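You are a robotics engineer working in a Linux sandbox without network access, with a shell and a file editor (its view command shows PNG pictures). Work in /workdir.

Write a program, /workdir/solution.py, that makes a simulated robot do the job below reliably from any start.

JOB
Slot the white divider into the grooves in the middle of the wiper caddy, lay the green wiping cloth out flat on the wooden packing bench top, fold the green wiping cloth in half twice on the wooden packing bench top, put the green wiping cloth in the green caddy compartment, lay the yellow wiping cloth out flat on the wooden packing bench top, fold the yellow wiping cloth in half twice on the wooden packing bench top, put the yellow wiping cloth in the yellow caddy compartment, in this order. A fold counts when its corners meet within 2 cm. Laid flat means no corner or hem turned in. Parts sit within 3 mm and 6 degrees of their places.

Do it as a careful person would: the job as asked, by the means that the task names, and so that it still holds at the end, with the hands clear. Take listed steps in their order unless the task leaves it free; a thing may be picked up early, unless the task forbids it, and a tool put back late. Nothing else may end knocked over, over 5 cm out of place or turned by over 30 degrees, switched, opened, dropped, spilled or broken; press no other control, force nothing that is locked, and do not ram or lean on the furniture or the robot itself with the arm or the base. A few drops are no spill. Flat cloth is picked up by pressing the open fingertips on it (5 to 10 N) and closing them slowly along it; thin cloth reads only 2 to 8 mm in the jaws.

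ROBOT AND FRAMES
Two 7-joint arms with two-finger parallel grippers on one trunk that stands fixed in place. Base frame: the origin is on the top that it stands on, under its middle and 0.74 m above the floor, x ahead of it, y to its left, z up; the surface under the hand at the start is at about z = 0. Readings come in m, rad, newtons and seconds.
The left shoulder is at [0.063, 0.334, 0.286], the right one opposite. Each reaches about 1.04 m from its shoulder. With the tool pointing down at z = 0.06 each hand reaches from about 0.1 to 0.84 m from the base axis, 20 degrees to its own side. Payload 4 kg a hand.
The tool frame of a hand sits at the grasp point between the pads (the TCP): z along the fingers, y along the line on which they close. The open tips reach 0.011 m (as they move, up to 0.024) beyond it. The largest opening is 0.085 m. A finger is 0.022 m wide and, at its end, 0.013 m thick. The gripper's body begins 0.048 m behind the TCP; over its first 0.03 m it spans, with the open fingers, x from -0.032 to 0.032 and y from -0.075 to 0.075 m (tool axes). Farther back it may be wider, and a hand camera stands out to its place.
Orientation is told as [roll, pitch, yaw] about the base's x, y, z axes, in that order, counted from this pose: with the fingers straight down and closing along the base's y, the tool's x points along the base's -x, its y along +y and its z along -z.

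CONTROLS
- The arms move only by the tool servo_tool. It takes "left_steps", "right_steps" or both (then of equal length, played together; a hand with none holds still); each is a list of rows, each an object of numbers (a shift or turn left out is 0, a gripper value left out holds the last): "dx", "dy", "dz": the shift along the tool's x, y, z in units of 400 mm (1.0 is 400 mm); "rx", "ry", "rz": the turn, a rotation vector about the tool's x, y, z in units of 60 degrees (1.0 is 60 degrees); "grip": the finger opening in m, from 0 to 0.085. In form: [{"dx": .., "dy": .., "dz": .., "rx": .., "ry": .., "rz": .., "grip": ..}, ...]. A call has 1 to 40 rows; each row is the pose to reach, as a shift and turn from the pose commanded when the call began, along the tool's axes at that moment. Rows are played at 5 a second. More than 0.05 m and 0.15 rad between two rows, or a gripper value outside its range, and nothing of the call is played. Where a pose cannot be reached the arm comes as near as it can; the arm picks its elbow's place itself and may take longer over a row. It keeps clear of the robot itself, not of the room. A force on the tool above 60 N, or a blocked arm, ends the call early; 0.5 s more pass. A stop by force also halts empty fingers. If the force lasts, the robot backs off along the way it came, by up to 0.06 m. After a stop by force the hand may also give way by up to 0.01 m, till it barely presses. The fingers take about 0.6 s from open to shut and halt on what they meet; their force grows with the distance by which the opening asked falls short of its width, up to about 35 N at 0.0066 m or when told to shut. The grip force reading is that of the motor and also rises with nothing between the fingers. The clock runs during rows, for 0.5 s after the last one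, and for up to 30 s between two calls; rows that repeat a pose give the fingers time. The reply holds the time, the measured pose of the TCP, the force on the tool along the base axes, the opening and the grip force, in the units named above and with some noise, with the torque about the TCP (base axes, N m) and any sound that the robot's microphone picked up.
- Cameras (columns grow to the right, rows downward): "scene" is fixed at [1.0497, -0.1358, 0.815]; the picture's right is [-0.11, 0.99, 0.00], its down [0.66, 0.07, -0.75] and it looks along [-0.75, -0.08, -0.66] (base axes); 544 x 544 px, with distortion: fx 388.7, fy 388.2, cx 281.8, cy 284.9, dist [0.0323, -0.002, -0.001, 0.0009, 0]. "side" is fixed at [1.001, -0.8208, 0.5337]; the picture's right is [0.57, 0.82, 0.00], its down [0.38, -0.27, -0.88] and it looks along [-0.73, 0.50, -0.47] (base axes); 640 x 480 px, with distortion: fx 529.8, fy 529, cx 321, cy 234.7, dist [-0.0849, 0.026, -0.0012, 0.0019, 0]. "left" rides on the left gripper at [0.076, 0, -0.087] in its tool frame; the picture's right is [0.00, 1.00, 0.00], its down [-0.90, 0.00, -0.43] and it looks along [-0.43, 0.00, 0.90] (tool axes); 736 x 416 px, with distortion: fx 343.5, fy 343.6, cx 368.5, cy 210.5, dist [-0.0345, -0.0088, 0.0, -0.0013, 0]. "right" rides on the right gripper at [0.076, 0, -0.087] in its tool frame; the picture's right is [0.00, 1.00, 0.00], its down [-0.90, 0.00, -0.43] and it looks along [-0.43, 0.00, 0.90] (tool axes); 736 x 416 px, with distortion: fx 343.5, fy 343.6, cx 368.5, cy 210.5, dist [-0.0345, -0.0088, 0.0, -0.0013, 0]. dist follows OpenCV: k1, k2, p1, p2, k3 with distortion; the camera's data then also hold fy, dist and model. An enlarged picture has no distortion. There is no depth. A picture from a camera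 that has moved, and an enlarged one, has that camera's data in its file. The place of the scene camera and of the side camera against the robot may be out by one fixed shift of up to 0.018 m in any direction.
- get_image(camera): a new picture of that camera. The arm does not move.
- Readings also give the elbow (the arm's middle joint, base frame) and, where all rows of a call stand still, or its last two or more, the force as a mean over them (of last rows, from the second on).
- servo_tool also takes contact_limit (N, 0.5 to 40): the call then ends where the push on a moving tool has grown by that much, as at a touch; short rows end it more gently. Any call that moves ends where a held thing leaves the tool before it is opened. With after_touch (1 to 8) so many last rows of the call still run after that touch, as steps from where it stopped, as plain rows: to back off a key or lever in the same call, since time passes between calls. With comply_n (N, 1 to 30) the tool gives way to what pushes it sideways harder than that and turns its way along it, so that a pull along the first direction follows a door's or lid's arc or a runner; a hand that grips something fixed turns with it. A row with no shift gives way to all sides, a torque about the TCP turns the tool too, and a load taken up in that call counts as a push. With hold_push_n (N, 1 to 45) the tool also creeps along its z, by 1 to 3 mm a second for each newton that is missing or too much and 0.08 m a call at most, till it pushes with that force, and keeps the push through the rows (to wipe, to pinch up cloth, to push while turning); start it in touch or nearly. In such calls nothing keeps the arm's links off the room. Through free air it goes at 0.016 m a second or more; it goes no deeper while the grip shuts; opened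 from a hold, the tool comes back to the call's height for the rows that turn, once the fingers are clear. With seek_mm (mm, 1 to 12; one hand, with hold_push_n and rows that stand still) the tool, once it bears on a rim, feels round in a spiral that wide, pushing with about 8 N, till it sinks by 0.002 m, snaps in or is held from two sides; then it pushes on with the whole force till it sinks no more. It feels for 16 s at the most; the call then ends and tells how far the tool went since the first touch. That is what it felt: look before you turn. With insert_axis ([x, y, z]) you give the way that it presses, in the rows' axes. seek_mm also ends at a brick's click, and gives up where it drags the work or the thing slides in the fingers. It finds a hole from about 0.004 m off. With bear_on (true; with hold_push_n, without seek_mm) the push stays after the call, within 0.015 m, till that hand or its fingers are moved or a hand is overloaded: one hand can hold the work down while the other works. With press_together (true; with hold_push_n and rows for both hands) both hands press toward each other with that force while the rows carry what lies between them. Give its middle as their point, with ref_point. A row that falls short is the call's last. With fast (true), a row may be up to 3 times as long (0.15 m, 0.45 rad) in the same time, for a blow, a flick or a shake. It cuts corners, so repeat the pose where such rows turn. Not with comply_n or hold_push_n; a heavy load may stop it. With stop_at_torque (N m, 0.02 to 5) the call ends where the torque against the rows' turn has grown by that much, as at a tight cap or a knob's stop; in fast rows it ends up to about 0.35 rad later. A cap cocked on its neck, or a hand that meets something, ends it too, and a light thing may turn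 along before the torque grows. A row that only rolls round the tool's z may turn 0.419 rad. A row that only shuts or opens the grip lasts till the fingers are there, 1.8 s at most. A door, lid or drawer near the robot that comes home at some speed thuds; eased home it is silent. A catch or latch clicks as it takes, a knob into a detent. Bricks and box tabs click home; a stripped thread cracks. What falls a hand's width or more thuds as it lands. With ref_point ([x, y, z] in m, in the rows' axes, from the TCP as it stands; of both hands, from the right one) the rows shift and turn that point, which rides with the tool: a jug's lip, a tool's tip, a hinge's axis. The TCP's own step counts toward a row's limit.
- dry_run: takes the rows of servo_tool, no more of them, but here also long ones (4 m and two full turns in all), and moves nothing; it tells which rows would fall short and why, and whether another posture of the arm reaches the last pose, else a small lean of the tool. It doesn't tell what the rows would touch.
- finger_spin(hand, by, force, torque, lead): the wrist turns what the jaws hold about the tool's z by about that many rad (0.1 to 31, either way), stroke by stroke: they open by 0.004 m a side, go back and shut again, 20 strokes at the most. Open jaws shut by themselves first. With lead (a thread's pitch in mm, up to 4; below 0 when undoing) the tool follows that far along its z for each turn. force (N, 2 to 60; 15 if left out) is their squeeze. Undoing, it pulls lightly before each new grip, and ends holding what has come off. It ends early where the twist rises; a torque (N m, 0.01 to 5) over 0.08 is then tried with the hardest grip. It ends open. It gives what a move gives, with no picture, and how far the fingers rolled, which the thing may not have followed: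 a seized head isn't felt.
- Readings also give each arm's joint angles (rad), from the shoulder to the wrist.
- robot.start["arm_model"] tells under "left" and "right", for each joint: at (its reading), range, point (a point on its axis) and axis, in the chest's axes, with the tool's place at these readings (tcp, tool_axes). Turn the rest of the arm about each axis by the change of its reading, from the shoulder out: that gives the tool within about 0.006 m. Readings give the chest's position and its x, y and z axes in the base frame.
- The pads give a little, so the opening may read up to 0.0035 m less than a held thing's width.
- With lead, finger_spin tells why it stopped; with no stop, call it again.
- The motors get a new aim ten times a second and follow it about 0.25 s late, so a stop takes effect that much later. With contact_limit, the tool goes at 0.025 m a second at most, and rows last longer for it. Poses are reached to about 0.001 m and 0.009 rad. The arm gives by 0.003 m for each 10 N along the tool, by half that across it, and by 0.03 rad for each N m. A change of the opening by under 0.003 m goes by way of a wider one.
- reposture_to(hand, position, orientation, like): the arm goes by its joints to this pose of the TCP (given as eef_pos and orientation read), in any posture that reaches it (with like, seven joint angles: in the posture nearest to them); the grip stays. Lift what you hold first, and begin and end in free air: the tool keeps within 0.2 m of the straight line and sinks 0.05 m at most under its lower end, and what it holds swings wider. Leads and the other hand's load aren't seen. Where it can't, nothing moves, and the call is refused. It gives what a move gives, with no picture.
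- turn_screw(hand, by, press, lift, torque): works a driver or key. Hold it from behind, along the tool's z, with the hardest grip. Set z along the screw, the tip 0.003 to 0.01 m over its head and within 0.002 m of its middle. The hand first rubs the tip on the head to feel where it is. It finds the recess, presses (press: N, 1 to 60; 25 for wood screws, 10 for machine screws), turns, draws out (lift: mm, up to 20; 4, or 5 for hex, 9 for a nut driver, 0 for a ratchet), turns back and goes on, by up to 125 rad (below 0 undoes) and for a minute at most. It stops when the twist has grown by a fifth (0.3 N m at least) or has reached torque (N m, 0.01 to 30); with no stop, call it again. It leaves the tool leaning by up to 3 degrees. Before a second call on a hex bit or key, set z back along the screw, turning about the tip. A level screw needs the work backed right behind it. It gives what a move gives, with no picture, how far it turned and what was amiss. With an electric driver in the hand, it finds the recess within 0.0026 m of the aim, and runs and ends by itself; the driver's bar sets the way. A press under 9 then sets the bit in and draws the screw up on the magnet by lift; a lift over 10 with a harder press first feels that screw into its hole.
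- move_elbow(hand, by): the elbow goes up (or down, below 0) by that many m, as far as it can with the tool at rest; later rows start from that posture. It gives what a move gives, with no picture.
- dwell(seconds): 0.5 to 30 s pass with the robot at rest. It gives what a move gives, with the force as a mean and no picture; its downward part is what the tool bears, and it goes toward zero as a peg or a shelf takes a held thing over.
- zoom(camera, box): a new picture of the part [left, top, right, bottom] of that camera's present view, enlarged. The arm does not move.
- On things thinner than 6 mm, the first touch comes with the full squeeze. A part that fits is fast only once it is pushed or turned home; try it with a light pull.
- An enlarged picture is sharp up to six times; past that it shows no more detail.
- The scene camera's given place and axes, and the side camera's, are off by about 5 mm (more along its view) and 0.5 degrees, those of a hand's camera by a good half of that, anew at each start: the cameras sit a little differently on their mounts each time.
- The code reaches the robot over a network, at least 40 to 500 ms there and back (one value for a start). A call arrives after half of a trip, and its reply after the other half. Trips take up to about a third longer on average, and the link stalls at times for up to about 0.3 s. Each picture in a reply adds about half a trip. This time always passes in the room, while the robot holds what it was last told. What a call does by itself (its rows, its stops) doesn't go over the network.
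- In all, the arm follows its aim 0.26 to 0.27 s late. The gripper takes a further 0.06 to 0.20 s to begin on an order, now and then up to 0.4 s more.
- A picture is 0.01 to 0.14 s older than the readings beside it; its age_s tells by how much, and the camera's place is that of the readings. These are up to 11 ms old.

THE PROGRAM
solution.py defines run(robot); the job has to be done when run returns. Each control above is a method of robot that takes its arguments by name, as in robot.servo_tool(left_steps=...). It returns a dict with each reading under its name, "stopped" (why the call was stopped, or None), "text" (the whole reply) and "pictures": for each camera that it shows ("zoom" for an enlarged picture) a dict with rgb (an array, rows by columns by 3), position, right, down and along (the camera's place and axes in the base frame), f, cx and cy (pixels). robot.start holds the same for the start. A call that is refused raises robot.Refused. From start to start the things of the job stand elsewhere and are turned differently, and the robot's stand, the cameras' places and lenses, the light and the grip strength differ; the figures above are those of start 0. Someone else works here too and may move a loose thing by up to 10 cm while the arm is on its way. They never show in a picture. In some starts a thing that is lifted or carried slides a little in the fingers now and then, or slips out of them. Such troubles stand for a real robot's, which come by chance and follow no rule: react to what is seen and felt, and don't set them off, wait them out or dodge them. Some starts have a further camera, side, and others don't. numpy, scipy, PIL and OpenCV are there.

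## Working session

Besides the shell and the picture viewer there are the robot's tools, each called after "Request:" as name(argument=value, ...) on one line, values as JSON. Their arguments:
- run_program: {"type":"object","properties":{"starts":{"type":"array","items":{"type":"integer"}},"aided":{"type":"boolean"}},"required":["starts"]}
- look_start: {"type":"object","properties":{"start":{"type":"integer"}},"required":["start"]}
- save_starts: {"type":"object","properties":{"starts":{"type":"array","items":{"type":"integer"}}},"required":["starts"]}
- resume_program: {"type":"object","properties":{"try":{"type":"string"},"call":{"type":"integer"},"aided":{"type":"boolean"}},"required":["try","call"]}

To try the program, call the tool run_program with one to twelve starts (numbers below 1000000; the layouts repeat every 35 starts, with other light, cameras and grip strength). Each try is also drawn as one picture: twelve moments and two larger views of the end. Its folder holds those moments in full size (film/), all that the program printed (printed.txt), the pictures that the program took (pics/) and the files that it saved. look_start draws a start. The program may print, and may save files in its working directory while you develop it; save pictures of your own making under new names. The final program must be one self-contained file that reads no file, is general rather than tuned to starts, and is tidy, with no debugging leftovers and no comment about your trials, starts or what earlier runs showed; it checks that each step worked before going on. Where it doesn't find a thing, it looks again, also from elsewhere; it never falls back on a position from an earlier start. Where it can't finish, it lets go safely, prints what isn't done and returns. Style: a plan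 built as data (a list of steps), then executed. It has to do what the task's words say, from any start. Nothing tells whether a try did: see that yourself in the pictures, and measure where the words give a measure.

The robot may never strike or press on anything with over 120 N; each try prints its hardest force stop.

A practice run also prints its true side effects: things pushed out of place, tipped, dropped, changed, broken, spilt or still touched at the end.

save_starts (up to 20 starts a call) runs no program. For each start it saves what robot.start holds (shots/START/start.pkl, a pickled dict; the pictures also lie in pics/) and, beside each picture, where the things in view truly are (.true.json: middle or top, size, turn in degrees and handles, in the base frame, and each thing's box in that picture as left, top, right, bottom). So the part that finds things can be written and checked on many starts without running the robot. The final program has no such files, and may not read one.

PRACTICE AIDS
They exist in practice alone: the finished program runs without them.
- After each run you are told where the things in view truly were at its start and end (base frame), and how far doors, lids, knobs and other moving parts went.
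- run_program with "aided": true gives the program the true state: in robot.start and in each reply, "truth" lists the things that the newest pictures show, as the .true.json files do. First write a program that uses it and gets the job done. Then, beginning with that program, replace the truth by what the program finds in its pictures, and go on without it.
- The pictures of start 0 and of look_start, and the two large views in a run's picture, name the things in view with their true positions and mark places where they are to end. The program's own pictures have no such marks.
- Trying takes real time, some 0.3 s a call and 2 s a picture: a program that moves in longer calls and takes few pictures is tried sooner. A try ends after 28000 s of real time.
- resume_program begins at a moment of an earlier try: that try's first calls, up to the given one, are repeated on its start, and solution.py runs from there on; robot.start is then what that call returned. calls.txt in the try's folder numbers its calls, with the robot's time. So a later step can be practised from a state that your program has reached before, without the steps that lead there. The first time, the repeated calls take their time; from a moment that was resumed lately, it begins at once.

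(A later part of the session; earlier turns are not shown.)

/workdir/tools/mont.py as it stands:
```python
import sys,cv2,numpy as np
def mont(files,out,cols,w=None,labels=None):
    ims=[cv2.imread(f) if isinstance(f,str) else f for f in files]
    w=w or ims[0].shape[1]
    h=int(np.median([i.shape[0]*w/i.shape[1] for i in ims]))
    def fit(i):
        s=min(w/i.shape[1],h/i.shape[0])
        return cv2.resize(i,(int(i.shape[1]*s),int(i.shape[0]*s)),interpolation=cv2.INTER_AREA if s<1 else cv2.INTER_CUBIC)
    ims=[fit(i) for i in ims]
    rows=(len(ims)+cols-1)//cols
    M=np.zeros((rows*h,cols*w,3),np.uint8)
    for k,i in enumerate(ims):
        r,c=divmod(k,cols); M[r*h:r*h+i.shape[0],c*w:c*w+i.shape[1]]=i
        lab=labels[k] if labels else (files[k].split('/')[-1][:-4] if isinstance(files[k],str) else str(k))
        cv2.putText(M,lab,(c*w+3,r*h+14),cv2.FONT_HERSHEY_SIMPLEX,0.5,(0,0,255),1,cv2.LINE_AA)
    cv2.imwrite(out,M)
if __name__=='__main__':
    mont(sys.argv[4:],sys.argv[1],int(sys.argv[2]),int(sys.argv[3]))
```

```bash
cd /workdir; cat src/b_vision.py
```

```text
# ---------------------------------------------------------------- pictures

def camera_axes(pic):
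    return np.array([pic[k] for k in ("right", "down", "along")])


def project(pic, points):
    x, y, depth = np.moveaxis((np.asarray(points, float) - pic["position"]) @ camera_axes(pic).T, -1, 0)
    x, y = x / np.maximum(depth, 1e-3), y / np.maximum(depth, 1e-3)
    k1, k2, p1, p2, k3 = pic.get("dist", np.zeros(5))
    r2 = np.minimum(x * x + y * y, 2.5)
    k = 1 + r2 * (k1 + r2 * (k2 + r2 * k3))
    x, y = x * k + 2 * p1 * x * y + p2 * (r2 + 2 * x * x), y * k + p1 * (r2 + 2 * y * y) + 2 * p2 * x * y
    return np.stack([pic["cx"] + pic["f"] * x, pic["cy"] + pic.get("fy", pic["f"]) * y], -1)


def chroma(rgb):
    r, g, b = np.moveaxis(np.log(rgb.astype(np.float32) + 4), -1, 0)
    return np.stack([g - r, g - b], -1)


def warmth(rgb):
    return chroma(rgb) @ [-1, 1]


def colour_mask(rgb, colour):
    over_red, over_blue = np.moveaxis(chroma(cv2.GaussianBlur(rgb, (0, 0), 0.7)), -1, 0)
    if colour == "green":
        return (over_red > 0.172) & (over_blue > 0.05)
    return (over_blue > 0.595) & (over_red > -0.55) & (over_red < 0.12)


def largest(mask):
    labels, n = ndimage.label(mask)
    return labels == 1 + np.argmax(np.bincount(labels.ravel())[1:]) if n else mask


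def outline_of(mask, place, step):
    """The anticlockwise outline of a mask, in points that are one step apart."""
    c = max(cv2.findContours(mask.astype(np.uint8), cv2.RETR_EXTERNAL, cv2.CHAIN_APPROX_NONE)[0], key=len)[:, 0]
    c = place(ndimage.gaussian_filter1d(c.astype(float), 1.0, axis=0, mode="wrap"))
    c = c if cross(c, np.roll(c, -1, 0)).sum() > 0 else c[::-1]
    c = np.vstack([c, c[:1]])
    s = np.r_[0, np.cumsum(np.linalg.norm(np.diff(c, axis=0), axis=1))]
    return np.stack([np.interp(np.arange(0, s[-1], step), s, column) for column in c.T], 1)


def vertices(outline, span, least):
    """Where an outline turns left by more than `least` within `span` points."""
    a, b = outline - np.roll(outline, span, 0), np.roll(outline, -span, 0) - outline
    turn = np.arctan2(cross(a, b), (a * b).sum(1))
    return np.nonzero((turn == ndimage.maximum_filter1d(turn, 2 * span + 1, mode="wrap")) & (turn > least))[0]


def fit_line(points):
    """The middle, the direction from first to last, and the scatter."""
    middle = points.mean(0)
    u = np.linalg.svd(points - middle, full_matrices=False)[2][0]
    u = u if u @ (points[-1] - points[0]) > 0 else -u
    return middle, u, float(np.sqrt(np.mean(cross(points - middle, u) ** 2)))


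class Map:
    """A picture redrawn as a map of a level plane. Its columns count along `angle`, its rows a quarter turn left."""

    def __init__(self, pic, centre, z, half, step=0.001, angle=0.0):
        self.centre, self.step = np.array(centre[:2], float), step
        self.axes = np.array([along(angle), along(angle + np.pi / 2)])
        self.middle = np.round(np.broadcast_to(half, 2) / step)
        self.xy = self.place(np.stack(np.meshgrid(*(np.arange(2 * n + 1) for n in self.middle)), -1))
        u = project(pic, np.dstack([self.xy, np.full(self.xy.shape[:2], z)])).astype(np.float32)
        self.seen = ((u > 1) & (u < np.array(pic["rgb"].shape[1::-1]) - 2)).all(-1)
        self.rgb = cv2.remap(pic["rgb"], u[..., 0], u[..., 1], cv2.INTER_LINEAR)

    def place(self, cells):
        return self.centre + (cells - self.middle) * self.step @ self.axes

    def sample(self, image, xy):
        cells = (np.asarray(xy) - self.centre) @ self.axes.T / self.step + self.middle
        return ndimage.map_coordinates(image.astype(np.float32), [cells[..., 1], cells[..., 0]], order=1, mode="nearest")

    def mean(self, image, size, shift=(0, 0)):
        """For each cell, the mean of the image over a box of that size that lies that far from the cell."""
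        box = cv2.blur(image.astype(np.float32), tuple(int(round(s / self.step)) | 1 for s in size))
        return ndimage.shift(box, -np.round(np.array(shift[::-1]) / self.step), order=0)


def best_match(pic, centre, z, half, score):
    """The best (value, place, angle) of a score that is worked out on maps turned every way."""
    found = []
    for angle in np.radians(np.arange(-90, 90, 5)):
        m = Map(pic, centre, z, half, 0.003, angle)
        values = score(m)
        cell = np.unravel_index(values.argmax(), values.shape)
        found.append((float(values[cell]), m.xy[cell], angle))
    return max(found, key=lambda f: f[0])


# ---------------------------------------------------------------- bench, caddy and divider

def white_balance(pic, centre):
    """Gains that give the bench top its usual colour."""
    m = Map(pic, centre, 0, (0.18, 0.3), 0.004)
    tints = chroma(m.rgb)[m.seen & (warmth(m.rgb) > 0.2)]
    mode = np.median(tints, 0)
    for _ in range(5):
        mode = tints[np.linalg.norm(tints - mode, axis=1) < 0.1].mean(0)
    red, blue = np.exp(mode - WOOD)
    return np.array([red, 1, blue]) / max(red, 1, blue)


def bench_share(pic, centre):
    """How much of a cloth's room about that place shows bare bench."""
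    m = Map(pic, centre, 0, SIDE / 2 + 0.02, 0.004)
    return float(((warmth(m.rgb) > 0.1) & m.seen).mean())


def front_edge(pic, near):
    """The x at which the bench top ends, ahead of that place."""
    m = Map(pic, near + [0.1, 0], 0, (0.15, 0.025))
    profile = np.median(warmth(m.rgb) * m.seen, 0)
    return m.xy[0, np.nonzero(profile > 0.5 * np.percentile(profile, 75))[0][-1], 0]


def caddy_score(m):
    wood = (np.linalg.norm(chroma(cv2.blur(m.rgb, (3, 3))) - WOOD, axis=-1) < 0.15) & m.seen
    inside = m.mean(m.seen & ~wood, CADDY - 0.02)
    flanks = [m.mean(wood, (CADDY[0], 0.012), (0, s * (CADDY[1] / 2 + 0.02))) for s in (1, -1)]
    ends = [m.mean(wood, (0.009, CADDY[1]), (s * (CADDY[0] / 2 + 0.012), 0)) for s in (1, -1)]
    return inside * (0.7 * np.minimum(*flanks) + 0.15 * sum(ends))


def measure_caddy(pic, centre, angle):
    """The middle and direction of the rim's outline, in a picture taken from above its middle."""
    across = np.arange(0.02, -0.02, -0.00025)
    places = np.r_[-0.16:-0.03:0.02, 0.04:0.17:0.02]

    def edge(m, axis, sign, where):
        warm, found = warmth(m.rgb), []
        for t in where:
            xy = (m.centre + m.axes[axis] * sign * (CADDY[axis] / 2 + across[:, None, None])
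                  + m.axes[1 - axis] * (t + np.arange(-4, 5)[:, None] * 0.001))
            fall = -ndimage.gaussian_filter1d(m.sample(warm, xy).mean(1), 3, order=1)
            k = int(np.clip(fall.argmax(), 8, len(fall) - 9))
            weight = np.maximum(fall[k - 8:k + 9] - 0.3 * fall[k], 0)
            found.append(sign * (across[k - 8:k + 9] @ weight / (weight.sum() + 1e-9)))
        return np.array(found)

    for _ in range(3):
        m = Map(pic, centre, RIM, CADDY / 2 + 0.03, 0.0005, angle)
        sides = (edge(m, 1, 1, places) + edge(m, 1, -1, places)) / 2
        ends = [np.median(edge(m, 0, s, (-0.074, -0.066, 0.066, 0.074))) for s in (1, -1)]
        slope = np.median((sides[7:] - sides[:7]) / (places[7:] - places[:7]))
        centre = m.centre + m.axes[0] * np.mean(ends) + m.axes[1] * np.median(sides - slope * places)
        angle += slope
    return centre, angle


def label_side(pic, centre, angle, colour):
    """+1 or -1: the half of the caddy, along its direction, whose floor has a label of that colour."""
    m = Map(pic, centre, 0.004, CADDY / 2 - 0.015, 0.002, angle)
    over_red, over_blue = np.moveaxis(chroma(m.rgb), -1, 0)
    label = (over_blue > 0.18) & ((over_red > 0.2) == (colour == "green"))
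    side = np.sign((m.xy[label] - centre) @ m.axes[0]).sum()
    if abs(side) < 50:
        raise Trouble(f"the {colour} compartment was not found")
    return np.sign(side)


def whiteness(m):
    return m.rgb.min(-1).astype(np.float32) * m.seen


def divider_score(m):
    white = whiteness(m)
    lift = m.mean(white, (0.03, 0.008)) - np.maximum(*(m.mean(white, (0.03, 0.009), (0, s)) for s in (-0.036, 0.036)))
    parts = [m.mean(lift, (0, 0), (s, 0)) for s in (-0.06, -0.03, 0, 0.03, 0.06)]
    beyond = np.maximum(*(m.mean(lift, (0, 0), (s, 0)) for s in (-0.125, 0.125)))
    return (np.min(parts, 0) + np.mean(parts, 0) - np.maximum(beyond, 0)) / 2


def measure_divider(pic, centre, angle, z=DIVIDER[2]):
    """The middle, direction, length and width of the divider's top face."""
    m = Map(pic, centre, z, (0.13, 0.06), 0.0005, angle)
    white = cv2.GaussianBlur(whiteness(m), (0, 0), 1)
    top = np.percentile(white[100:141, 160:361], 80)
    points = m.xy[largest(ndimage.binary_opening(white > (top + np.median(white)) / 2, iterations=3))]
    if len(points) < 500:
        return centre, angle, 0.0, 0.0
    centre, u, _ = fit_line(points)
    s, t = (points - centre) @ u, cross(u, points - centre)
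    ends = np.percentile(s[np.abs(t) <= max(0.0015, np.percentile(np.abs(t), 5))], [0.2, 99.8])
    return centre + u * ends.mean(), heading(u), ends[1] - ends[0], t[np.abs(s) < 0.06].std() * np.sqrt(12)


# ---------------------------------------------------------------- cloth

def spot_cloth(pic, centre, colour):
    """Roughly where that cloth lies, or None."""
    m = Map(pic, centre, 0.01, (0.36, 0.6), 0.004)
    mask = largest(ndimage.binary_opening(colour_mask(m.rgb, colour) & m.seen))
    return m.xy[mask].mean(0) if mask.sum() * m.step ** 2 > 0.005 else None


class Site:
    """A place on a cloth's outline, the two ways that lead from it over the cloth, and how unfit it is for a pinch."""

    def __init__(self, cloth, index, tip, back, ahead, flaw):
        self.index, self.tip, self.back, self.ahead = index, tip, back, ahead
        s, t = np.mgrid[0.005:0.045:0.002, 0.005:0.045:0.002]
        self.flaw = flaw + cloth.map.sample(cloth.shade, tip + s[..., None] * back + t[..., None] * ahead).std() / 0.05

    def ways(self, sense):
        """The way along the outline in that sense, and the way square to it into the cloth."""
        u = self.ahead if sense > 0 else self.back
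        return u, sense * np.array([-u[1], u[0]])


class Lying:
    """A cloth seen from above."""

    def __init__(self, pic, colour, centre, z):
        m = self.map = Map(pic, centre, z, 0.3)
        self.mask = ndimage.binary_fill_holes(largest(ndimage.binary_opening(colour_mask(m.rgb, colour) & m.seen)))
        self.area = self.mask.sum() * m.step ** 2
        self.found = self.area > 0.005
        if not self.found:
            return
        self.whole = not (self.mask & ~ndimage.binary_erosion(m.seen, iterations=3)).any()
        self.centre = m.xy[self.mask].mean(0)
        self.outline = outline_of(self.mask, m.place, m.step)
        self.shade = cv2.GaussianBlur(np.log(m.rgb[..., 1].astype(np.float32) + 4), (0, 0), 1.5)
        self.corners = sorted((self.corner(i) for i in vertices(self.outline, 8, 0.6)), key=lambda c: c.flaw)
        wood = (warmth(cv2.blur(m.rgb, (5, 5))) > 0.1) & ~colour_mask(m.rgb, "yellow")
        self.room = ndimage.distance_transform_edt(ndimage.binary_closing(wood | self.mask, iterations=3)) * m.step

    def room_at(self, xy):
        """How far the nearest thing is that is neither bench top nor this cloth."""
        return float(self.map.sample(self.room, [xy])[0])

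    def line(self, index, sense, first, last):
        return fit_line(self.outline[(index + sense * np.arange(first, last)) % len(self.outline)])

    def corner(self, index):
        (a, back, wavy_a), (b, ahead, wavy_b) = self.line(index, -1, 4, 40), self.line(index, 1, 4, 40)
        tip = a + back * cross(b - a, ahead) / (cross(back, ahead) + 1e-12)
        blunt = distance(tip, self.outline[index])
        skew = abs(np.degrees(np.arccos(np.clip(back @ ahead, -1, 1))) - 90)
        flaw = skew / 12 + (wavy_a + wavy_b) / 0.0015 + min(blunt, 0.02) / 0.005
        return Site(self, index, tip if blunt < 0.008 else self.outline[index], back, ahead, flaw)

    def edges(self, sense):
        """Sites all along the outline, from which a straight piece of it runs on in that sense."""
        for index in range(0, len(self.outline), 8):
            _, u, wavy = self.line(index, sense, 0, 50)
            yield Site(self, index, self.outline[index], *(sense * np.array([-u[1], u[0]]), u)[::sense], 1 + wavy / 0.00075)

    def hems(self):
        """(flaw, end, end) for straight pieces of hem that start at a corner. An end is its place and its two ways."""
        found = []
        for sense in (1, -1):
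            for b in self.corners + list(self.edges(-sense)):
                for a in self.corners[:4]:
                    span, arc = distance(a.tip, b.tip), sense * (b.index - a.index) % len(self.outline) * self.map.step
                    if 0.55 * SIDE < span < 1.06 * SIDE and arc < 1.08 * span:
                        ends, u = [(a.tip, *a.ways(sense)), (b.tip, *b.ways(-sense))], unit(b.tip - a.tip)
                        skew = np.arccos(np.clip([ends[0][1] @ u, -ends[1][1] @ u], -1, 1)).sum()
                        found.append((0.7 * (a.flaw + b.flaw) + skew / 0.5 + abs(span - SIDE) / 0.025, *ends))
        return sorted(found, key=lambda f: f[0])

    def box(self):
        """The middle, the axes (the first one nearest to x) and the size of the rectangle that the outline follows."""
        angle = wrap(np.radians(cv2.minAreaRect(self.outline.astype(np.float32))[2]), np.pi / 2)
        axes = np.array([along(angle), along(angle + np.pi / 2)])
        low, high = np.percentile(self.outline @ axes.T, [8, 92], axis=0)
        return (low + high) / 2 @ axes, axes, high - low

    def misfit(self):
        """How far the outline strays from that rectangle, and how far it stays from the rectangle's corners."""
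        centre, axes, size = self.box()
        points = (self.outline - centre) @ axes.T
        stray = np.abs((np.abs(points) - size / 2).max(1)).max()
        return stray, max(np.linalg.norm(points - size / 2 * (a, b), axis=1).min() for a in (1, -1) for b in (1, -1))

    def relief(self):
        """The strongest shading by creases and lumps."""
        inner = ndimage.binary_erosion(self.mask, iterations=6).astype(np.float32)
        level = cv2.GaussianBlur(self.shade * inner, (0, 0), 20) / (cv2.GaussianBlur(inner, (0, 0), 20) + 1e-6)
        return float(np.percentile(np.abs(self.shade - level)[inner > 0], 99.8))


def relative_to(pic, holder):
    """The picture with its camera told relative to the hand that holds the cloth."""
    back = turned(-holder.yaw)
    return {**pic, "position": back @ (pic["position"] - holder.p), **{k: back @ pic[k] for k in ("right", "down", "along")}}


def lowest_tip(views, colour):
    """The place just above the lowest tip of a hanging cloth, and the heading of its face, from its silhouettes."""
    body = np.mgrid[-0.12:0.12:0.004, -0.12:0.12:0.004, -0.42:-0.2:0.004].reshape(3, -1).T
    for view in views:
        outside = ndimage.distance_transform_edt(~largest(colour_mask(view["rgb"], colour)))
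        body = body[ndimage.map_coordinates(outside, project(view, body).T[::-1], order=1, mode="nearest") < 3]
    if len(body) < 30:
        raise Trouble("no tip hangs down from the cloth")
    tip = body[body[:, 2] < body[:, 2].min() + 0.007]
    tip = tip[np.linalg.norm(tip - np.median(tip, 0), axis=1).argmin()]
    band = body[(np.abs(body[:, 2] - tip[2] - 0.018) < 0.009) & (np.linalg.norm(body - tip, axis=1) < 0.05)]
    if len(band) < 5:
        raise Trouble("no tip hangs down from the cloth")
    return (2 * band.mean(0) + tip + 0.018 * UP) / 3, heading(fit_line(band[:, :2])[1])
```

```bash
cd /workdir; cat src/c_job.py
```

```text
# ---------------------------------------------------------------- the job

class Job:
    """The steps of the job. Each one looks at its result and raises Trouble where that is not right."""

    def __init__(self, robot):
        self.bot = Bot(robot)
        self.where, self.half = {}, {}
        self.work = self.view = self.flat_size = None

    # ------------------------------------------------------------ finding things

    def survey(self):
        """Finds the caddy and the cloths, and sets both hand cameras right by the bench's colour and the caddy's rim."""
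        bot = self.bot
        for shift in ((0, 0), (0.05, -0.2), (0, 0.2)):
            spots = {"left": np.add((0.35, 0.22), shift), "right": np.add((0.33, -0.45), shift)}
            bot.move({h: (overhead(h, spots[h], 0.6, 0), WIDE) for h in HANDS})
            pics, bot.gains = {}, {}
            for h in HANDS:
                pic = bot.picture(h)
                bot.gains[h] = white_balance(pic, spots[h] * (1, 0.5))
                pics[h] = {**pic, "rgb": (pic["rgb"] * bot.gains[h]).astype(np.uint8)}
            score, centre, angle = best_match(pics["left"], spots["left"], RIM, 0.55, caddy_score)
            if score > 0.7:
                break
        else:
            raise Trouble("the caddy was not found")
        self.where = {colour: spot_cloth(pics["right"], spots["right"], colour) for colour in COLOURS}
        found = []
        for side in (-1, 1):
            bot.move({"left": overhead("left", centre, 0.34, angle - side * np.pi / 2)}, hold=1)
            pic = bot.picture("left")
            found.append(measure_caddy(pic, centre, angle))
        self.place_caddy((found[0][0] + found[1][0]) / 2, (found[0][1] + found[1][1]) / 2)
        bot.calibrate("left", pic, found[1][0] - self.caddy)
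        self.half = {colour: label_side(pic, self.caddy, self.angle, colour) for colour in COLOURS}
        pic = self.look_down("right", self.caddy, 0.4, self.angle + np.pi / 2)
        bot.calibrate("right", pic, measure_caddy(pic, self.caddy, self.angle)[0] - self.caddy)
        self.edge = front_edge(pic, np.array([self.caddy[0] + 0.1, self.wall - 0.06]))
        places = {side: np.array([self.edge - 0.18, self.caddy[1] + side * (self.caddy[1] - self.wall + 0.182)]) for side in (1, -1)}
        self.side = 1 if abs(places[1][1]) < abs(places[-1][1]) and bench_share(pics["left"], places[1]) > 0.8 else -1
        self.work = places[self.side]
        note(bot, "caddy", r3(self.caddy), r3(self.angle), "edge", r3(self.edge), r3(self.work), r3(bench_share(pics["left"], places[1])), "bias", {h: r3(v) for h, v in bot.bias.items()})  # dev

    def place_caddy(self, centre, angle):
        self.caddy, self.angle = centre, angle
        self.axes = np.array([along(angle), along(angle + np.pi / 2)])
        self.wall = centre[1] - np.abs(self.axes[:, 1]) @ CADDY / 2

    def parked(self, hand):
        """Where a hand waits while the other one works."""
        y = max(self.caddy[1] + 0.35, 0.36) if hand == "left" else -0.38
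        return Pose((0.5, y, 0.3), np.pi)

    def look_down(self, hand, spot, height, facing, box=None):
        """A picture from that hand's camera, with the other hand out of the way."""
        self.bot.move({h: (overhead(h, spot, height, facing) if h == hand else self.parked(h), WIDE) for h in HANDS}, hold=1)
        pic = self.bot.picture(hand, box)
        for h in HANDS:
            self.bot.settle(h)
        return pic

    def look_over(self, spot, height, box=None):
        if spot[1] > 0.12:
            return self.look_down("left", spot, height, np.pi / 2 if spot[1] < 0.3 else 0, box)
        return self.look_down("right", spot, height, 0, box)

    def search(self, colour):
        for y in (-0.5, -0.1, 0.25):
            spot = np.array([0.33, self.caddy[1] + y])
            found = spot_cloth(self.look_over(spot, 0.6), spot, colour)
            if found is not None:
                return found
        raise Trouble(f"the {colour} cloth was not found")

    def look(self, colour, z=0.002):
        """A view from above with the whole cloth in it."""
        for height in (0.5, 0.55, 0.6, 0.6, 0.6):
            spot = self.search(colour) if self.where[colour] is None else self.where[colour]
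            view = Lying(self.look_over(spot, height, [118, 0, 618, 283]), colour, spot, z)
            self.where[colour] = view.centre if view.found else None
            if view.found and view.whole:
                self.view = view
                draw(self.bot, view, colour[0])  # dev
                return view
        raise Trouble(f"the {colour} cloth could not be seen whole")

    def clear_of_caddy(self, pose, opening):
        points = hand_outline(pose, opening)
        x, y = np.abs((points[points[:, 2] < RIM + 0.006, :2] - self.caddy) @ self.axes.T).T
        outside = (x > CADDY[0] / 2 + 0.008) | (y > CADDY[1] / 2 + 0.008)
        inside = (x > 0.016) & (x < CADDY[0] / 2 - 0.012) & (y < CADDY[1] / 2 - 0.012)
        return outside.all() or inside.all()

    # ------------------------------------------------------------ the divider

    def find_divider(self):
        for shift in ((0, 0.15), (0.08, -0.1), (-0.05, 0.3)):
            pic = self.look_down("left", self.caddy + shift, 0.55, 0)
            score, centre, angle = best_match(pic, self.caddy, 0.03, 0.48, divider_score)
            if score > 35:
                return centre, angle
        raise Trouble("the divider was not found")

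    def size_up_divider(self, centre, angle, z):
        out = bearing("left", centre)
        self.bot.move({"left": (overhead("left", centre, 0.34, out + wrap(angle + np.pi / 2 - out, np.pi)), WIDE)}, hold=1)
        found = measure_divider(self.bot.picture("left"), centre, angle, z)
        note(self.bot, "divider", np.round(np.r_[found[0], np.degrees(found[1]), found[2:]], 4).tolist())  # dev
        return found

    def slot_divider(self):
        bot = self.bot
        centre, angle, length, _ = self.size_up_divider(*self.find_divider(), DIVIDER[2])
        if abs(length - DIVIDER[0]) > 0.012:
            raise Trouble("the divider does not look right")
        grab = Pose(at(centre, 0.012), jaw_yaw("left", centre, angle + np.pi / 2))
        bot.move({"left": (grab.by(0.11 * UP), 0.045)})
        again = measure_divider(bot.picture("left"), centre, angle)
        if distance(again[0], centre) > 0.004 or abs(wrap(again[1] - angle, np.pi)) > 0.05:
            raise Trouble("the divider has moved")
        bot.move({"left": grab.by(0.036 * UP)})
        if bot.move({"left": grab}, contact_limit=5):
            raise Trouble("the fingers met something on their way to the divider")
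        bot.grip(0, "left")
        if abs(bot.gap("left") - DIVIDER[1]) > 0.006:
            bot.grip(0.045, "left")
            raise Trouble("the divider was missed")
        seated = self.lower_into_grooves(grab)
        if not seated:
            bot.rise(0.085, "left")
            bot.move({"left": grab.by(0.075 * UP)}, {"left": grab.by(0.03 * UP)}, step=0.03)
            bot.move({"left": grab.by(-0.004 * UP)}, contact_limit=12)
        bot.grip(0.035, "left")
        bot.rise(0.1, "left")
        if not seated:
            raise Trouble("the divider did not go down in its grooves")
        self.size_up_divider(self.caddy, self.angle + np.pi / 2, RIM)

    def lower_into_grooves(self, grab):
        """One end goes in first and is eased against its wall, which lines the other end up."""
        bot, way = self.bot, self.axes[1]
        slot = Pose(at(self.caddy, 0.016), jaw_yaw("left", self.caddy, self.angle))

        def over(shift, z, tilt=0.0):
            return {"left": Pose(slot.p + at(way * shift, z), slot.yaw, -way * tilt)}

        bot.move({"left": grab.by(0.072 * UP)}, over(-0.003, 0.068, 0.045), over(-0.003, 0.056, 0.045), step=0.03)
        if not bot.move(over(-0.003, 0.0365, 0.045), contact_limit=6):
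            bot.move(over(0.002, 0.0365, 0.045), step=0.002, hold=1)
            bot.move(over(0.0015, 0.031), over(0.0005, 0.02), over(0.0005, -0.004), contact_limit=8)
        note(bot, "in", r3(bot.aim["left"].p), bot.last["left_ft_force"])  # dev
        return bot.aim["left"].p[2] < slot.p[2] + 0.004

    # ------------------------------------------------------------ handling cloth

    def pinch_pose(self, hand, spot, closing, opening, near=None):
        """Both fingertips on the bench about that spot, or None where the hand cannot get there."""
        side, yaw = np.array([-closing[1], closing[0]]), jaw_yaw(hand, spot, heading(closing), near)
        for lean in sorted(np.arange(-0.5, 0.51, 0.02), key=abs):
            pose = Pose(at(spot + side * np.clip(lean / 10, -0.008, 0.008), 0.011 * abs(np.sin(lean))), yaw, side * lean)
            if 0.258 < stretch(hand, pose) and stretch(hand, pose.by(0.03 * UP)) < 0.722 and self.clear_of_caddy(pose, opening):
                return pose
        return None

    def pinch_pair(self, spots, closings, opening, turn=0.0):
        """Pinch poses for both hands, turned alike, that leave the wrists room to carry the cloth to the work place."""
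        def strain(yaw):
            return max(abs(yaw + t - np.pi - bearing(h, p)) for h in HANDS for p, t in ((spots[h], 0), (self.work, turn)))

        yaw = min(heading(spots["left"] - spots["right"]) + np.pi * np.arange(-1, 4), key=strain)
        return {h: self.pinch_pose(h, spots[h], closings[h], opening, yaw) for h in HANDS}

    def pinch(self, grabs, opening, fixed=None):
        """Presses the open fingertips on the cloth and closes them slowly. `fixed` points to a finger that stays put."""
        bot = self.bot
        if None in grabs.values():
            raise Trouble("the cloth is out of reach")

        def above(pose, z):
            return pose.by(z * UP + pose.R[:, 2] * shortfall(opening))

        bot.move({h: (within_reach(h, above(g, 0.1)), opening) for h, g in grabs.items()},
                 {h: above(g, 0.04) for h, g in grabs.items()}, {h: above(g, 0.02) for h, g in grabs.items()},
                 {h: above(g, 0.008) for h, g in grabs.items()})
        bot.play({h: [(above(g, 0.004), opening)] * 6 for h, g in grabs.items()}, hold_push_n=8)
        gaps = np.r_[np.linspace(opening, 0, 9)[1:], 0]
        bot.play({h: [(bot.aim[h].by(at(fixed[h]) * (opening - gap) / 2 if fixed else 0), gap) for gap in gaps]
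                  for h in grabs}, hold_push_n=8)
        bot.move({h: (bot.aim[h], 0) for h in grabs}, hold=1)
        note(bot, "pinch", [(h[0], r3(bot.aim[h].p), r3(grabs[h].lean), bot.gap(h)) for h in grabs])  # dev
        if not bot.holds(*grabs):
            bot.grip(opening, *grabs)
            raise Trouble("a pinch missed the cloth")

    def carry(self, held, *stops, step=0.03, hold=0):
        """Moves held poses as one body: their middle to each (x, y, z) in turn, turned by a fourth value if given."""
        middle = at(np.mean([pose.p for pose in held.values()], 0))
        self.bot.move(*({h: within_reach(h, Pose(stop[:3] + turned(sum(stop[3:])) @ (at(pose.p) - middle), pose.yaw + sum(stop[3:])))
                         for h, pose in held.items()} for stop in stops), step=step, hold=hold)
        if not self.bot.holds(*held):
            raise Trouble("the cloth slipped out of the fingers")

    def held(self, *hands):
        return {h: self.bot.aim[h] for h in hands}

    def lay_down(self, held, y, way, length=SIDE):
        """Lays down a cloth that hangs from both hands, drawing it ahead (+1) or back over the bench's edge (-1)."""
        if way < 0:
            end = self.edge - 0.05 - length
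            path = [(self.edge + 0.035, 0.28), (self.edge + 0.035, 0.21), (self.edge - 0.07, 0.12), (end + 0.1, 0.04), (end + 0.02, 0.02), (end + 0.02, 0.008)]
        else:
            end = self.edge - 0.055
            path = [(end - 0.31, 0.28), (end - 0.31, 0.26), (end - 0.23, 0.22), (end - 0.13, 0.125), (end - 0.025, 0.025), (end, 0.008)]
        self.carry(held, (path[0][0], y, path[0][1]), step=0.04, hold=2)
        snap(self.bot, "hung", [path[0][0], y, 0.15], cam="scene")  # dev
        self.carry(held, *((x, y, z) for x, z in path[1:]), step=0.027)

    def let_go(self):
        """Puts down whatever cloth the hands hold and takes them up."""
        bot = self.bot
        holding = [h for h in HANDS if bot.holds(h)]
        if holding and self.work is not None:
            with suppress(Trouble):
                bot.rise(0.25, *holding)
                self.carry(self.held(*holding), (*(self.work + (0.08, 0)), 0.25), (*(self.work - (0.06, 0)), 0.03))
        for hand in HANDS:
            with suppress(Trouble):
                if hand in bot.shut:
                    bot.grip(0.05, hand)
                bot.rise(0.15, hand)
                bot.settle(hand)

    # ------------------------------------------------------------ laying a cloth out flat

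    def lay_flat(self, colour):
        missed = []
        for _ in range(ROUNDS):
            view = self.look(colour)
            note(self.bot, "FLAT" if self.is_flat(view) else "notflat")  # dev
            if self.is_flat(view) and None not in self.fold_grabs(view).values() and not GO_ON:
                self.flat_size = view.box()[2]
                return
            try:
                hem = self.choose_hem(view, missed)
                if hem:
                    self.lay_again(*hem, missed)
                    self.where[colour] = self.work
                else:
                    self.pick_up(view, missed)
                    self.open_out(colour)
                missed.clear()
            except Trouble as trouble:
                note(self.bot, "TROUBLE", trouble)  # dev
                self.let_go()
        raise Trouble(f"the {colour} cloth would not lie flat")

    @staticmethod
    def is_flat(view):
        size, (stray, blunt) = view.box()[2], view.misfit()
        return (len(view.corners) >= 4 and view.corners[3].flaw < 3.2 and np.abs(size - SIDE).max() < 0.02
                and np.ptp(size) < 0.012 and stray < 0.012 and blunt < 0.014 and view.relief() < 0.3)

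    def choose_hem(self, view, missed):
        """The best hem that both hands can take: their grabs, the turn that sets it along y, and the way to draw it."""
        options = []
        for flaw, *ends in view.hems()[:60]:
            for left, right in (ends, ends[::-1]):
                line = left[0] - right[0]
                turn, way = wrap(np.pi / 2 - heading(line)), np.sign(cross(line, left[2]))
                cost = flaw + 0.5 * abs(turn) + 0.3 * way + 2 * sum(distance(e[0], spot) < 0.05 for spot in missed for e in ends)
                if abs(turn) < 1.9 and cost < 9.5 and min(view.room_at(e[0]) for e in ends) > 0.012:
                    options.append((cost, dict(zip(HANDS, (left, right))), turn, way))
        for cost, ends, turn, way in sorted(options, key=lambda option: option[0]):
            grabs = self.pinch_pair({h: tip + INSET[0] * u + INSET[1] * v for h, (tip, u, v) in ends.items()},
                                    {h: end[2] for h, end in ends.items()}, INSET[2], turn)
            if None not in grabs.values():
                note(self.bot, "RELAY cost", r3(cost), "span", r3(distance(*(e[0] for e in ends.values()))), "turn", r3(turn), "way", way, INSET)  # dev
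                return grabs, turn, way
        return None

    def lay_again(self, grabs, turn, way, missed):
        """Lifts the cloth by one hem and lays it down anew."""
        bot = self.bot
        missed += [grab.p[:2] for grab in grabs.values()]
        self.pinch(grabs, INSET[2])
        line = at(bot.aim["left"].p - bot.aim["right"].p)
        held = {h: bot.aim[h].by(-s * 0.001 * unit(line)) for h, s in zip(HANDS, (1, -1))}
        start = (held["left"].p + held["right"].p)[:2] / 2
        self.carry(held, (*start, 0.05), *((*(start + (self.work - start) * s / 3), 0.2 + 0.08 * min(s, 1), turn * s / 3) for s in range(4)), step=0.04)
        self.lay_down(self.held(*HANDS), self.work[1], way)
        self.open_ahead(along(0) * way, *HANDS)

    def open_ahead(self, way, *hands):
        """Lets go at the bench: the leading fingers stroke the cloth's edge down as they open."""
        bot = self.bot
        bot.play({h: [(bot.aim[h].by(at(way * gap / 2, -0.004 - shortfall(gap))), gap) for gap in (0.01, 0.02, 0.03, 0.04, 0.05, 0.05)] for h in hands})
        bot.rise(0.12, *hands)

    def pick_up(self, view, missed):
        """Pinches the cloth with the right hand: on a smooth edge, and some way from a corner, so that it hangs askew."""
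        places = []
        for site in view.edges(1):
            u, v = site.ways(1)
            spot = site.tip + 0.025 * u + 0.015 * v
            to_corner = min([distance(spot, c.tip) for c in view.corners if c.flaw < 3.5], default=1)
            places.append((site.flaw + 2 * (to_corner < 0.06) + 1.5 * (to_corner > 0.11), spot, u))
        places += [(30, view.centre, along(angle)) for angle in np.arange(4) * np.pi / 4]
        for flaw, spot, u in sorted(places, key=lambda place: place[0] + 40 * (view.room_at(place[1]) < 0.035)
                                    + 4 * sum(distance(place[1], other) < 0.04 for other in missed)):
            grab = self.pinch_pose("right", spot, u, 0.05)
            if grab is not None:
                note(self.bot, "PICK flaw", r3(flaw), "spot", r3(spot), "u", r3(u))  # dev
                missed.append(spot)
                return self.pinch({"right": grab}, 0.05)
        raise Trouble("the cloth is out of reach")

    def open_out(self, colour):
        """Hangs the cloth from the right hand, takes its lowest tip with the left, pulls it open and lays it down."""
        bot = self.bot
        hook = np.array([self.work[0] + 0.02, min(self.wall - 0.14, -0.2), 0.52])
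        front, way = bearing("right", hook) + np.pi, np.radians(-100)
        eye = Pose(at(hook[:2] - 0.2 * along(way), 0.22), way + np.pi, along(way) * np.radians(88))
        bot.move({"right": within_reach("right", bot.aim["right"].by(0.3 * UP))},
                 {"right": Pose(hook, front - 1.05), "left": Pose(eye.p + (0, 0.06, 0.05), eye.yaw, along(way) * 0.6)})
        self.where[colour] = hook[:2]
        for sense in (1, -1):
            views = []
            for yaw in front + sense * np.array([-1.05, 0, 1.05]):
                bot.move({"right": Pose(hook, yaw), "left": (eye, WIDE)}, hold=4)
                if not bot.holds("right"):
                    raise Trouble("the cloth slipped out of the fingers")
                views.append(relative_to(bot.picture("left"), bot.pose("right")))
            tip, face = lowest_tip(views, colour)
            hang_sheet(bot, views, tip)  # dev
            yaw = front + 0.3 + wrap(way - face - front - 0.3, np.pi)
            grab = Pose(hook + turned(yaw) @ tip + 0.018 * at(along(way)), eye.yaw, along(way) * np.radians(85))
            bot.move({"right": Pose(hook, yaw), "left": (grab.by(-0.08 * grab.R[:, 2]), 0.065)}, hold=3)
            bot.move({"left": grab}, step=0.025)
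            keep(bot.picture("left")["rgb"][:, 160:576, ::-1], "grab")  # dev
            bot.play({"left": [(grab, gap) for gap in (0.045, 0.03, 0.015, 0, 0)]})
            note(bot, "GRAB", r3(tip), bot.gap("left"))  # dev
            if bot.holds("left"):
                self.where[colour] = self.pull_open(distance(grab.p, hook))
                return
            bot.move({"left": (grab, 0.065)}, {"left": grab.by(-0.08 * grab.R[:, 2])})
        bot.move({"left": self.parked("left")})
        raise Trouble("the tip of the hanging cloth could not be taken")

    def pull_open(self, span):
        """Draws the cloth taut between the hands and lays it to the right of the caddy. Tells where."""
        bot, x, y = self.bot, self.work[0] + 0.03, self.wall - 0.06
        bot.move({"left": within_reach("left", Pose((x, y - 0.03, 0.29), np.pi / 2)), "right": bot.aim["right"].to((x, y - span, 0.29))}, step=0.035)
        bot.move({"left": bot.aim["left"].by((0, 0.04, 0)), "right": bot.aim["right"].by((0, -0.04, 0))}, contact_limit=2.5)
        span = distance(bot.aim["left"].p, bot.aim["right"].p)
        note(bot, "taut", r3(span), bool(bot.last["stopped"]), bot.gap("left"), bot.gap("right"))  # dev
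        self.lay_down({h: bot.aim[h].by((0, -s * 0.005, 0)) for h, s in zip(HANDS, (1, -1))}, y - span / 2, -1, 0.24)
        bot.grip(0.035, *HANDS)
        bot.move(*({h: within_reach(h, bot.aim[h].by((-0.02, 0, z))) for h in HANDS} for z in (0.02, 0.14)))
        return np.array([x - 0.03, y - span / 2])

    # ------------------------------------------------------------ folding and stowing

    def fold_grabs(self, view):
        centre, (u, v), size = view.box()
        spots = {h: centre + s * v * (size[1] / 2 - 0.012) for h, s in zip(HANDS, (1, -1))}
        return self.pinch_pair(spots, {h: u for h in HANDS}, 0.045)

    def draw_out(self, held, start, way, turn):
        """Lays a doubled cloth that hangs from its fold: its ends touch down at `start` and it is drawn along `way`."""
        path = ((0, 0.14), (0.05, 0.115), (0.14, 0.025), (0.16, 0.009))
        self.carry(held, *((*(start + way * s), z, turn) for s, z in path), step=0.02)
        self.bot.grip(0.03, *held)
        self.bot.move(*({h: within_reach(h, self.bot.aim[h].by(at(way * 0.012, z))) for h in held} for z in (0.02, 0.12)))

    def check_fold(self, colour, size, z):
        view = self.look(colour, z)
        extra, (stray, blunt) = view.box()[2] - size, view.misfit()
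        note(self.bot, "FOLD extra", r3(extra))  # dev
        if extra.max() > 0.014 or extra.min() < -0.014 or stray > 0.018 or blunt > 0.022:
            raise Trouble("the corners do not meet")

    def fold_once(self, colour):
        """Both hands lift the cloth's middle line, so that its halves come together, and lay it over."""
        centre, axes, _ = self.view.box()
        self.pinch(self.fold_grabs(self.view), 0.045)
        held, turn, start = self.held(*HANDS), -heading(axes[0]), self.work - (0.07, 0)
        self.carry(held, (*centre, 0.1), (*start, 0.145, turn), step=0.025, hold=2)
        snap(self.bot, "fold1", [*start, 0.08], 0.18)  # dev
        self.draw_out(held, start, along(0), turn)
        self.where[colour] = self.work
        self.check_fold(colour, self.flat_size * (0.5, 1), 0.004)

    def fold_again(self, colour):
        """The same across the strip, with one hand."""
        centre, axes, _ = self.view.box()
        self.pinch({"right": self.pinch_pose("right", centre, axes[1], 0.045, np.pi)}, 0.045)
        held, turn, start = self.held("right"), -heading(axes[0]), self.work + (0, self.side * 0.08)
        self.carry(held, (*centre, 0.1), (*start, 0.145, turn), step=0.025, hold=2)
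        snap(self.bot, "fold2", [*start, 0.08], 0.18)  # dev
        self.draw_out(held, start, np.array([0, -self.side]), turn)
        self.where[colour] = self.work
        self.check_fold(colour, self.flat_size / 2, 0.007)

    def stow(self, colour):
        """Takes the folded cloth by its last fold and lays it in its compartment."""
        bot = self.bot
        centre, axes, size = self.view.box()
        hand, ahead = "right" if self.side > 0 else "left", -self.side * axes[1]
        spot = centre + ahead * (size[1] / 2 - 0.012)
        self.pinch({hand: self.pinch_pose(hand, spot, axes[0], 0.045)}, 0.045)
        held, turn, way = self.held(hand), self.angle - heading(axes[0]), -self.side * self.axes[1]
        goal = self.caddy + self.half[colour] * self.axes[0] * (CADDY[0] / 4 + 0.002)
        self.carry(held, (*spot, 0.05), (*(centre - 0.03 * ahead), 0.16), (*centre, 0.2), (*(goal - 0.06 * way), 0.2, turn), hold=2)
        snap(bot, "stow", [*goal, 0.1], 0.18)  # dev
        path = ((-0.06, 0.14), (-0.02, 0.115), (0.04, 0.04), (0.056, 0.016))
        self.carry(held, *((*(goal + way * s), z, turn) for s, z in path), step=0.02)
        bot.play({hand: [(bot.aim[hand], gap) for gap in (0.015, 0.03, 0.045, 0.045)]})
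        bot.rise(0.14, hand)
        self.where[colour] = goal
        self.look(colour, 0.011)
        snap(bot, "stowed", [*goal, 0.02], 0.12)  # dev
```

```bash
cd /workdir; cat src/d_plan.py src/z_dev.py; cat tools/build.sh; cat /tmp/x1.py
```

```text
# ---------------------------------------------------------------- the plan

COLOURS = ("green", "yellow")

# Each step: what it is, what does it and with what, how many steps to go back when it fails, how often it may fail.
PLAN = [
    ("find the caddy and the cloths", Job.survey, (), 0, 2),
    ("slot the divider into the caddy", Job.slot_divider, (), 0, 10),
]
for _colour in COLOURS:
    PLAN += [
        (f"lay the {_colour} cloth out flat", Job.lay_flat, (_colour,), 0, 1),
        (f"fold the {_colour} cloth in half", Job.fold_once, (_colour,), 1, 4),
        (f"fold the {_colour} cloth in half again", Job.fold_again, (_colour,), 2, 4),
        (f"put the {_colour} cloth in its compartment", Job.stow, (_colour,), 3, 3),
    ]


def run(robot):
    job, index, failures = Job(robot), 0, [0] * len(PLAN)
    while index < len(PLAN):
        text, action, arguments, back, allowed = PLAN[index]
        try:
            note(job.bot, "STEP", text)  # dev
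            action(job, *arguments)
            index += 1
        except (Trouble, robot.Refused) as trouble:
            print(f"Could not {text}: {trouble}.")
            note(job.bot, "FAILED", trouble)  # dev
            job.let_go()
            failures[index] += 1
            if failures[index] > allowed:
                break
            index -= back
    for text, *_ in PLAN[index:]:
        print("Not done:", text)


_LOG = open("log.txt", "a")
_N = [0]
def r3(x):
    return np.round(np.array(x, float), 3).tolist()
def note(bot, *a):
    print(f"[{bot.last['time_s']:.0f}]", *a, file=_LOG, flush=True)
def keep(im, tag):
    _N[0] += 1
    cv2.imwrite(f"v{_N[0]:02d}_{tag}.png", im)
    return _N[0]
def draw(bot, view, tag):
    m = view.map
    im = np.ascontiguousarray(m.rgb[..., ::-1].transpose(1, 0, 2)[::-1, ::-1])
    P = lambda p: tuple(int(round(300 - x * 1000)) for x in (np.asarray(p)[:2] - m.centre)[::-1])
    for c in view.corners[:5]:
        cv2.circle(im, P(c.tip), 2, (0, 0, 255), -1)
        x, y = P(c.tip - 0.016 * unit(c.back + c.ahead))
        cv2.putText(im, f"{c.flaw:.1f}", (x - 14, y + 5), 0, 0.6, (255, 0, 0), 1, cv2.LINE_AA)
    x, y = np.clip(P(view.centre), 200, 400)
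    n = keep(im[y - 200:y + 200, x - 200:x + 200], tag)
    note(bot, f"look {n} {tag} area {view.area / SIDE ** 2:.3f} at {r3(view.centre)} flaws {np.round([c.flaw for c in view.corners[:4]], 1).tolist()} hems {np.round([h[0] for h in view.hems()[:1]], 1).tolist()} box {r3(view.box()[2])} misfit {r3(view.misfit())} relief {view.relief():.2f}")
def snap(bot, tag, point, half=0.22, cam=None):
    cam = cam or ("side" if "side" in bot.robot.start["pictures"] else "scene")
    pic = bot.robot.start["pictures"][cam]
    u = project(pic, point); r = half * pic["f"] / distance(point, pic["position"])
    H, W = pic["rgb"].shape[:2]
    u = np.clip(u, r, [W - r, H - r])
    keep(cv2.resize(bot.picture(cam, [int(v) for v in (*(u - r), *(u + r))])["rgb"][..., ::-1], (400, 400)), tag)
def hang_sheet(bot, views, tip):
    tiles = []
    for v in views:
        im = np.ascontiguousarray(v["rgb"][..., ::-1])
        cv2.circle(im, tuple(int(x) for x in project(v, tip)), 5, (0, 0, 255), 2)
        tiles.append(im[:400, 298:438])
    keep(np.hstack(tiles), "hang")
GO_ON = False
INSET = [0.013, 0.028, 0.042]
_run = run
def run(robot):
    import traceback
    try:
        _run(robot)
    except Exception as e:
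        print(traceback.format_exc()[-900:], file=_LOG, flush=True); print("EXC", repr(e)[:150])
#!/bin/bash
# build.sh [extra.py]: dev build ; build.sh final: the tidy file
cd /workdir
if [ "$1" = final ]; then cat src/a_core.py src/b_vision.py src/c_job.py src/d_plan.py | grep -v '# dev$' > solution.py
else cat src/a_core.py src/b_vision.py src/c_job.py src/d_plan.py src/z_dev.py $1 > solution.py; fi
python3 -m py_compile solution.py && (python3 -m pyflakes solution.py 2>/dev/null; true)
PLAN[:] = [PLAN[0]] + PLAN[2:6]
for k in (1,2,3,4): PLAN[k] = PLAN[k][:4] + (0,)
ROUNDS = 6
```

```bash
cd /workdir; ls; ls runs 2>/dev/null | tail -20; cat tools/log.sh tools/show.sh tools/env.py; nproc; free -g
```

```text
__pycache__
old
pics
runs
shots
solution.py
src
start0
tools
view
022_start1
022_start10
022_start11
022_start12
022_start13
022_start14
022_start3
022_start5
022_start6
022_start7
022_start8
022_start9
023_start1
023_start2
023_start3
023_start8
024_start1
024_start2
024_start3
024_start8
#!/bin/bash
# log.sh NNN [starts...]
cd /workdir; N=$1; shift
S="$@"; [ -z "$S" ] && S=$(ls -d runs/${N}_start* | sed 's/.*start//' | sort -n)
for s in $S; do echo == $s; grep -v -E "${SKIP:-STEP find|notflat}" runs/${N}_start$s/log.txt | sed -e 's/np.float64//g; s/, /,/g; s/; the commanded pose.*//; s/stopped in row/row/' | cut -c1-${W:-230}; done
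#!/bin/bash
# usage: show.sh NNN [width] [cols] [starts regex] [tag regex]: montage of the v*.png of run NNN
cd /workdir
python3 - "$1" "${2:-200}" "${3:-8}" "${4:-.*}" "${5:-.*}" <<'PY'
import sys,glob,re; sys.path.insert(0,'tools')
from mont import mont
F=[];Lb=[]
for d in sorted(glob.glob(f'runs/{sys.argv[1]}_start*'),key=lambda d:int(d.split('start')[1])):
    if not re.fullmatch(sys.argv[4],d.split('start')[1]): continue
    for f in sorted(glob.glob(d+'/v[0-9]*.png'),key=lambda f:int(f.split('/v')[-1].split('_')[0])):
        t=f.split('/')[-1][1:-4]
        if re.fullmatch(sys.argv[5],t.split('_')[1]) or re.fullmatch(sys.argv[5],t.split('_')[0]): F.append(f);Lb.append(d.split('start')[1]+':'+t)
mont(F,'view/a.png',int(sys.argv[3]),int(sys.argv[2]),Lb)
PY
import sys,glob,pickle,json; sys.path.insert(0,'/workdir/tools')
for _f in ('a_core','b_vision','c_job','d_plan'):
    exec(open(f'/workdir/src/{_f}.py').read())
np.set_printoptions(precision=3, suppress=True, linewidth=200)
from mont import mont
def r3(x): return np.round(np.array(x, float), 3).tolist()
def load(f):
    p=json.load(open(f[:-4]+'.json'))
    for k in ('position','right','down','along','dist'):
        if k in p: p[k]=np.array(p[k])
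    p['rgb']=cv2.imread(f)[...,::-1].copy()
    return p
2
               total        used        free      shared  buff/cache   available
Mem:               3           0           3           0           0           3
Swap:              0           0           0
```

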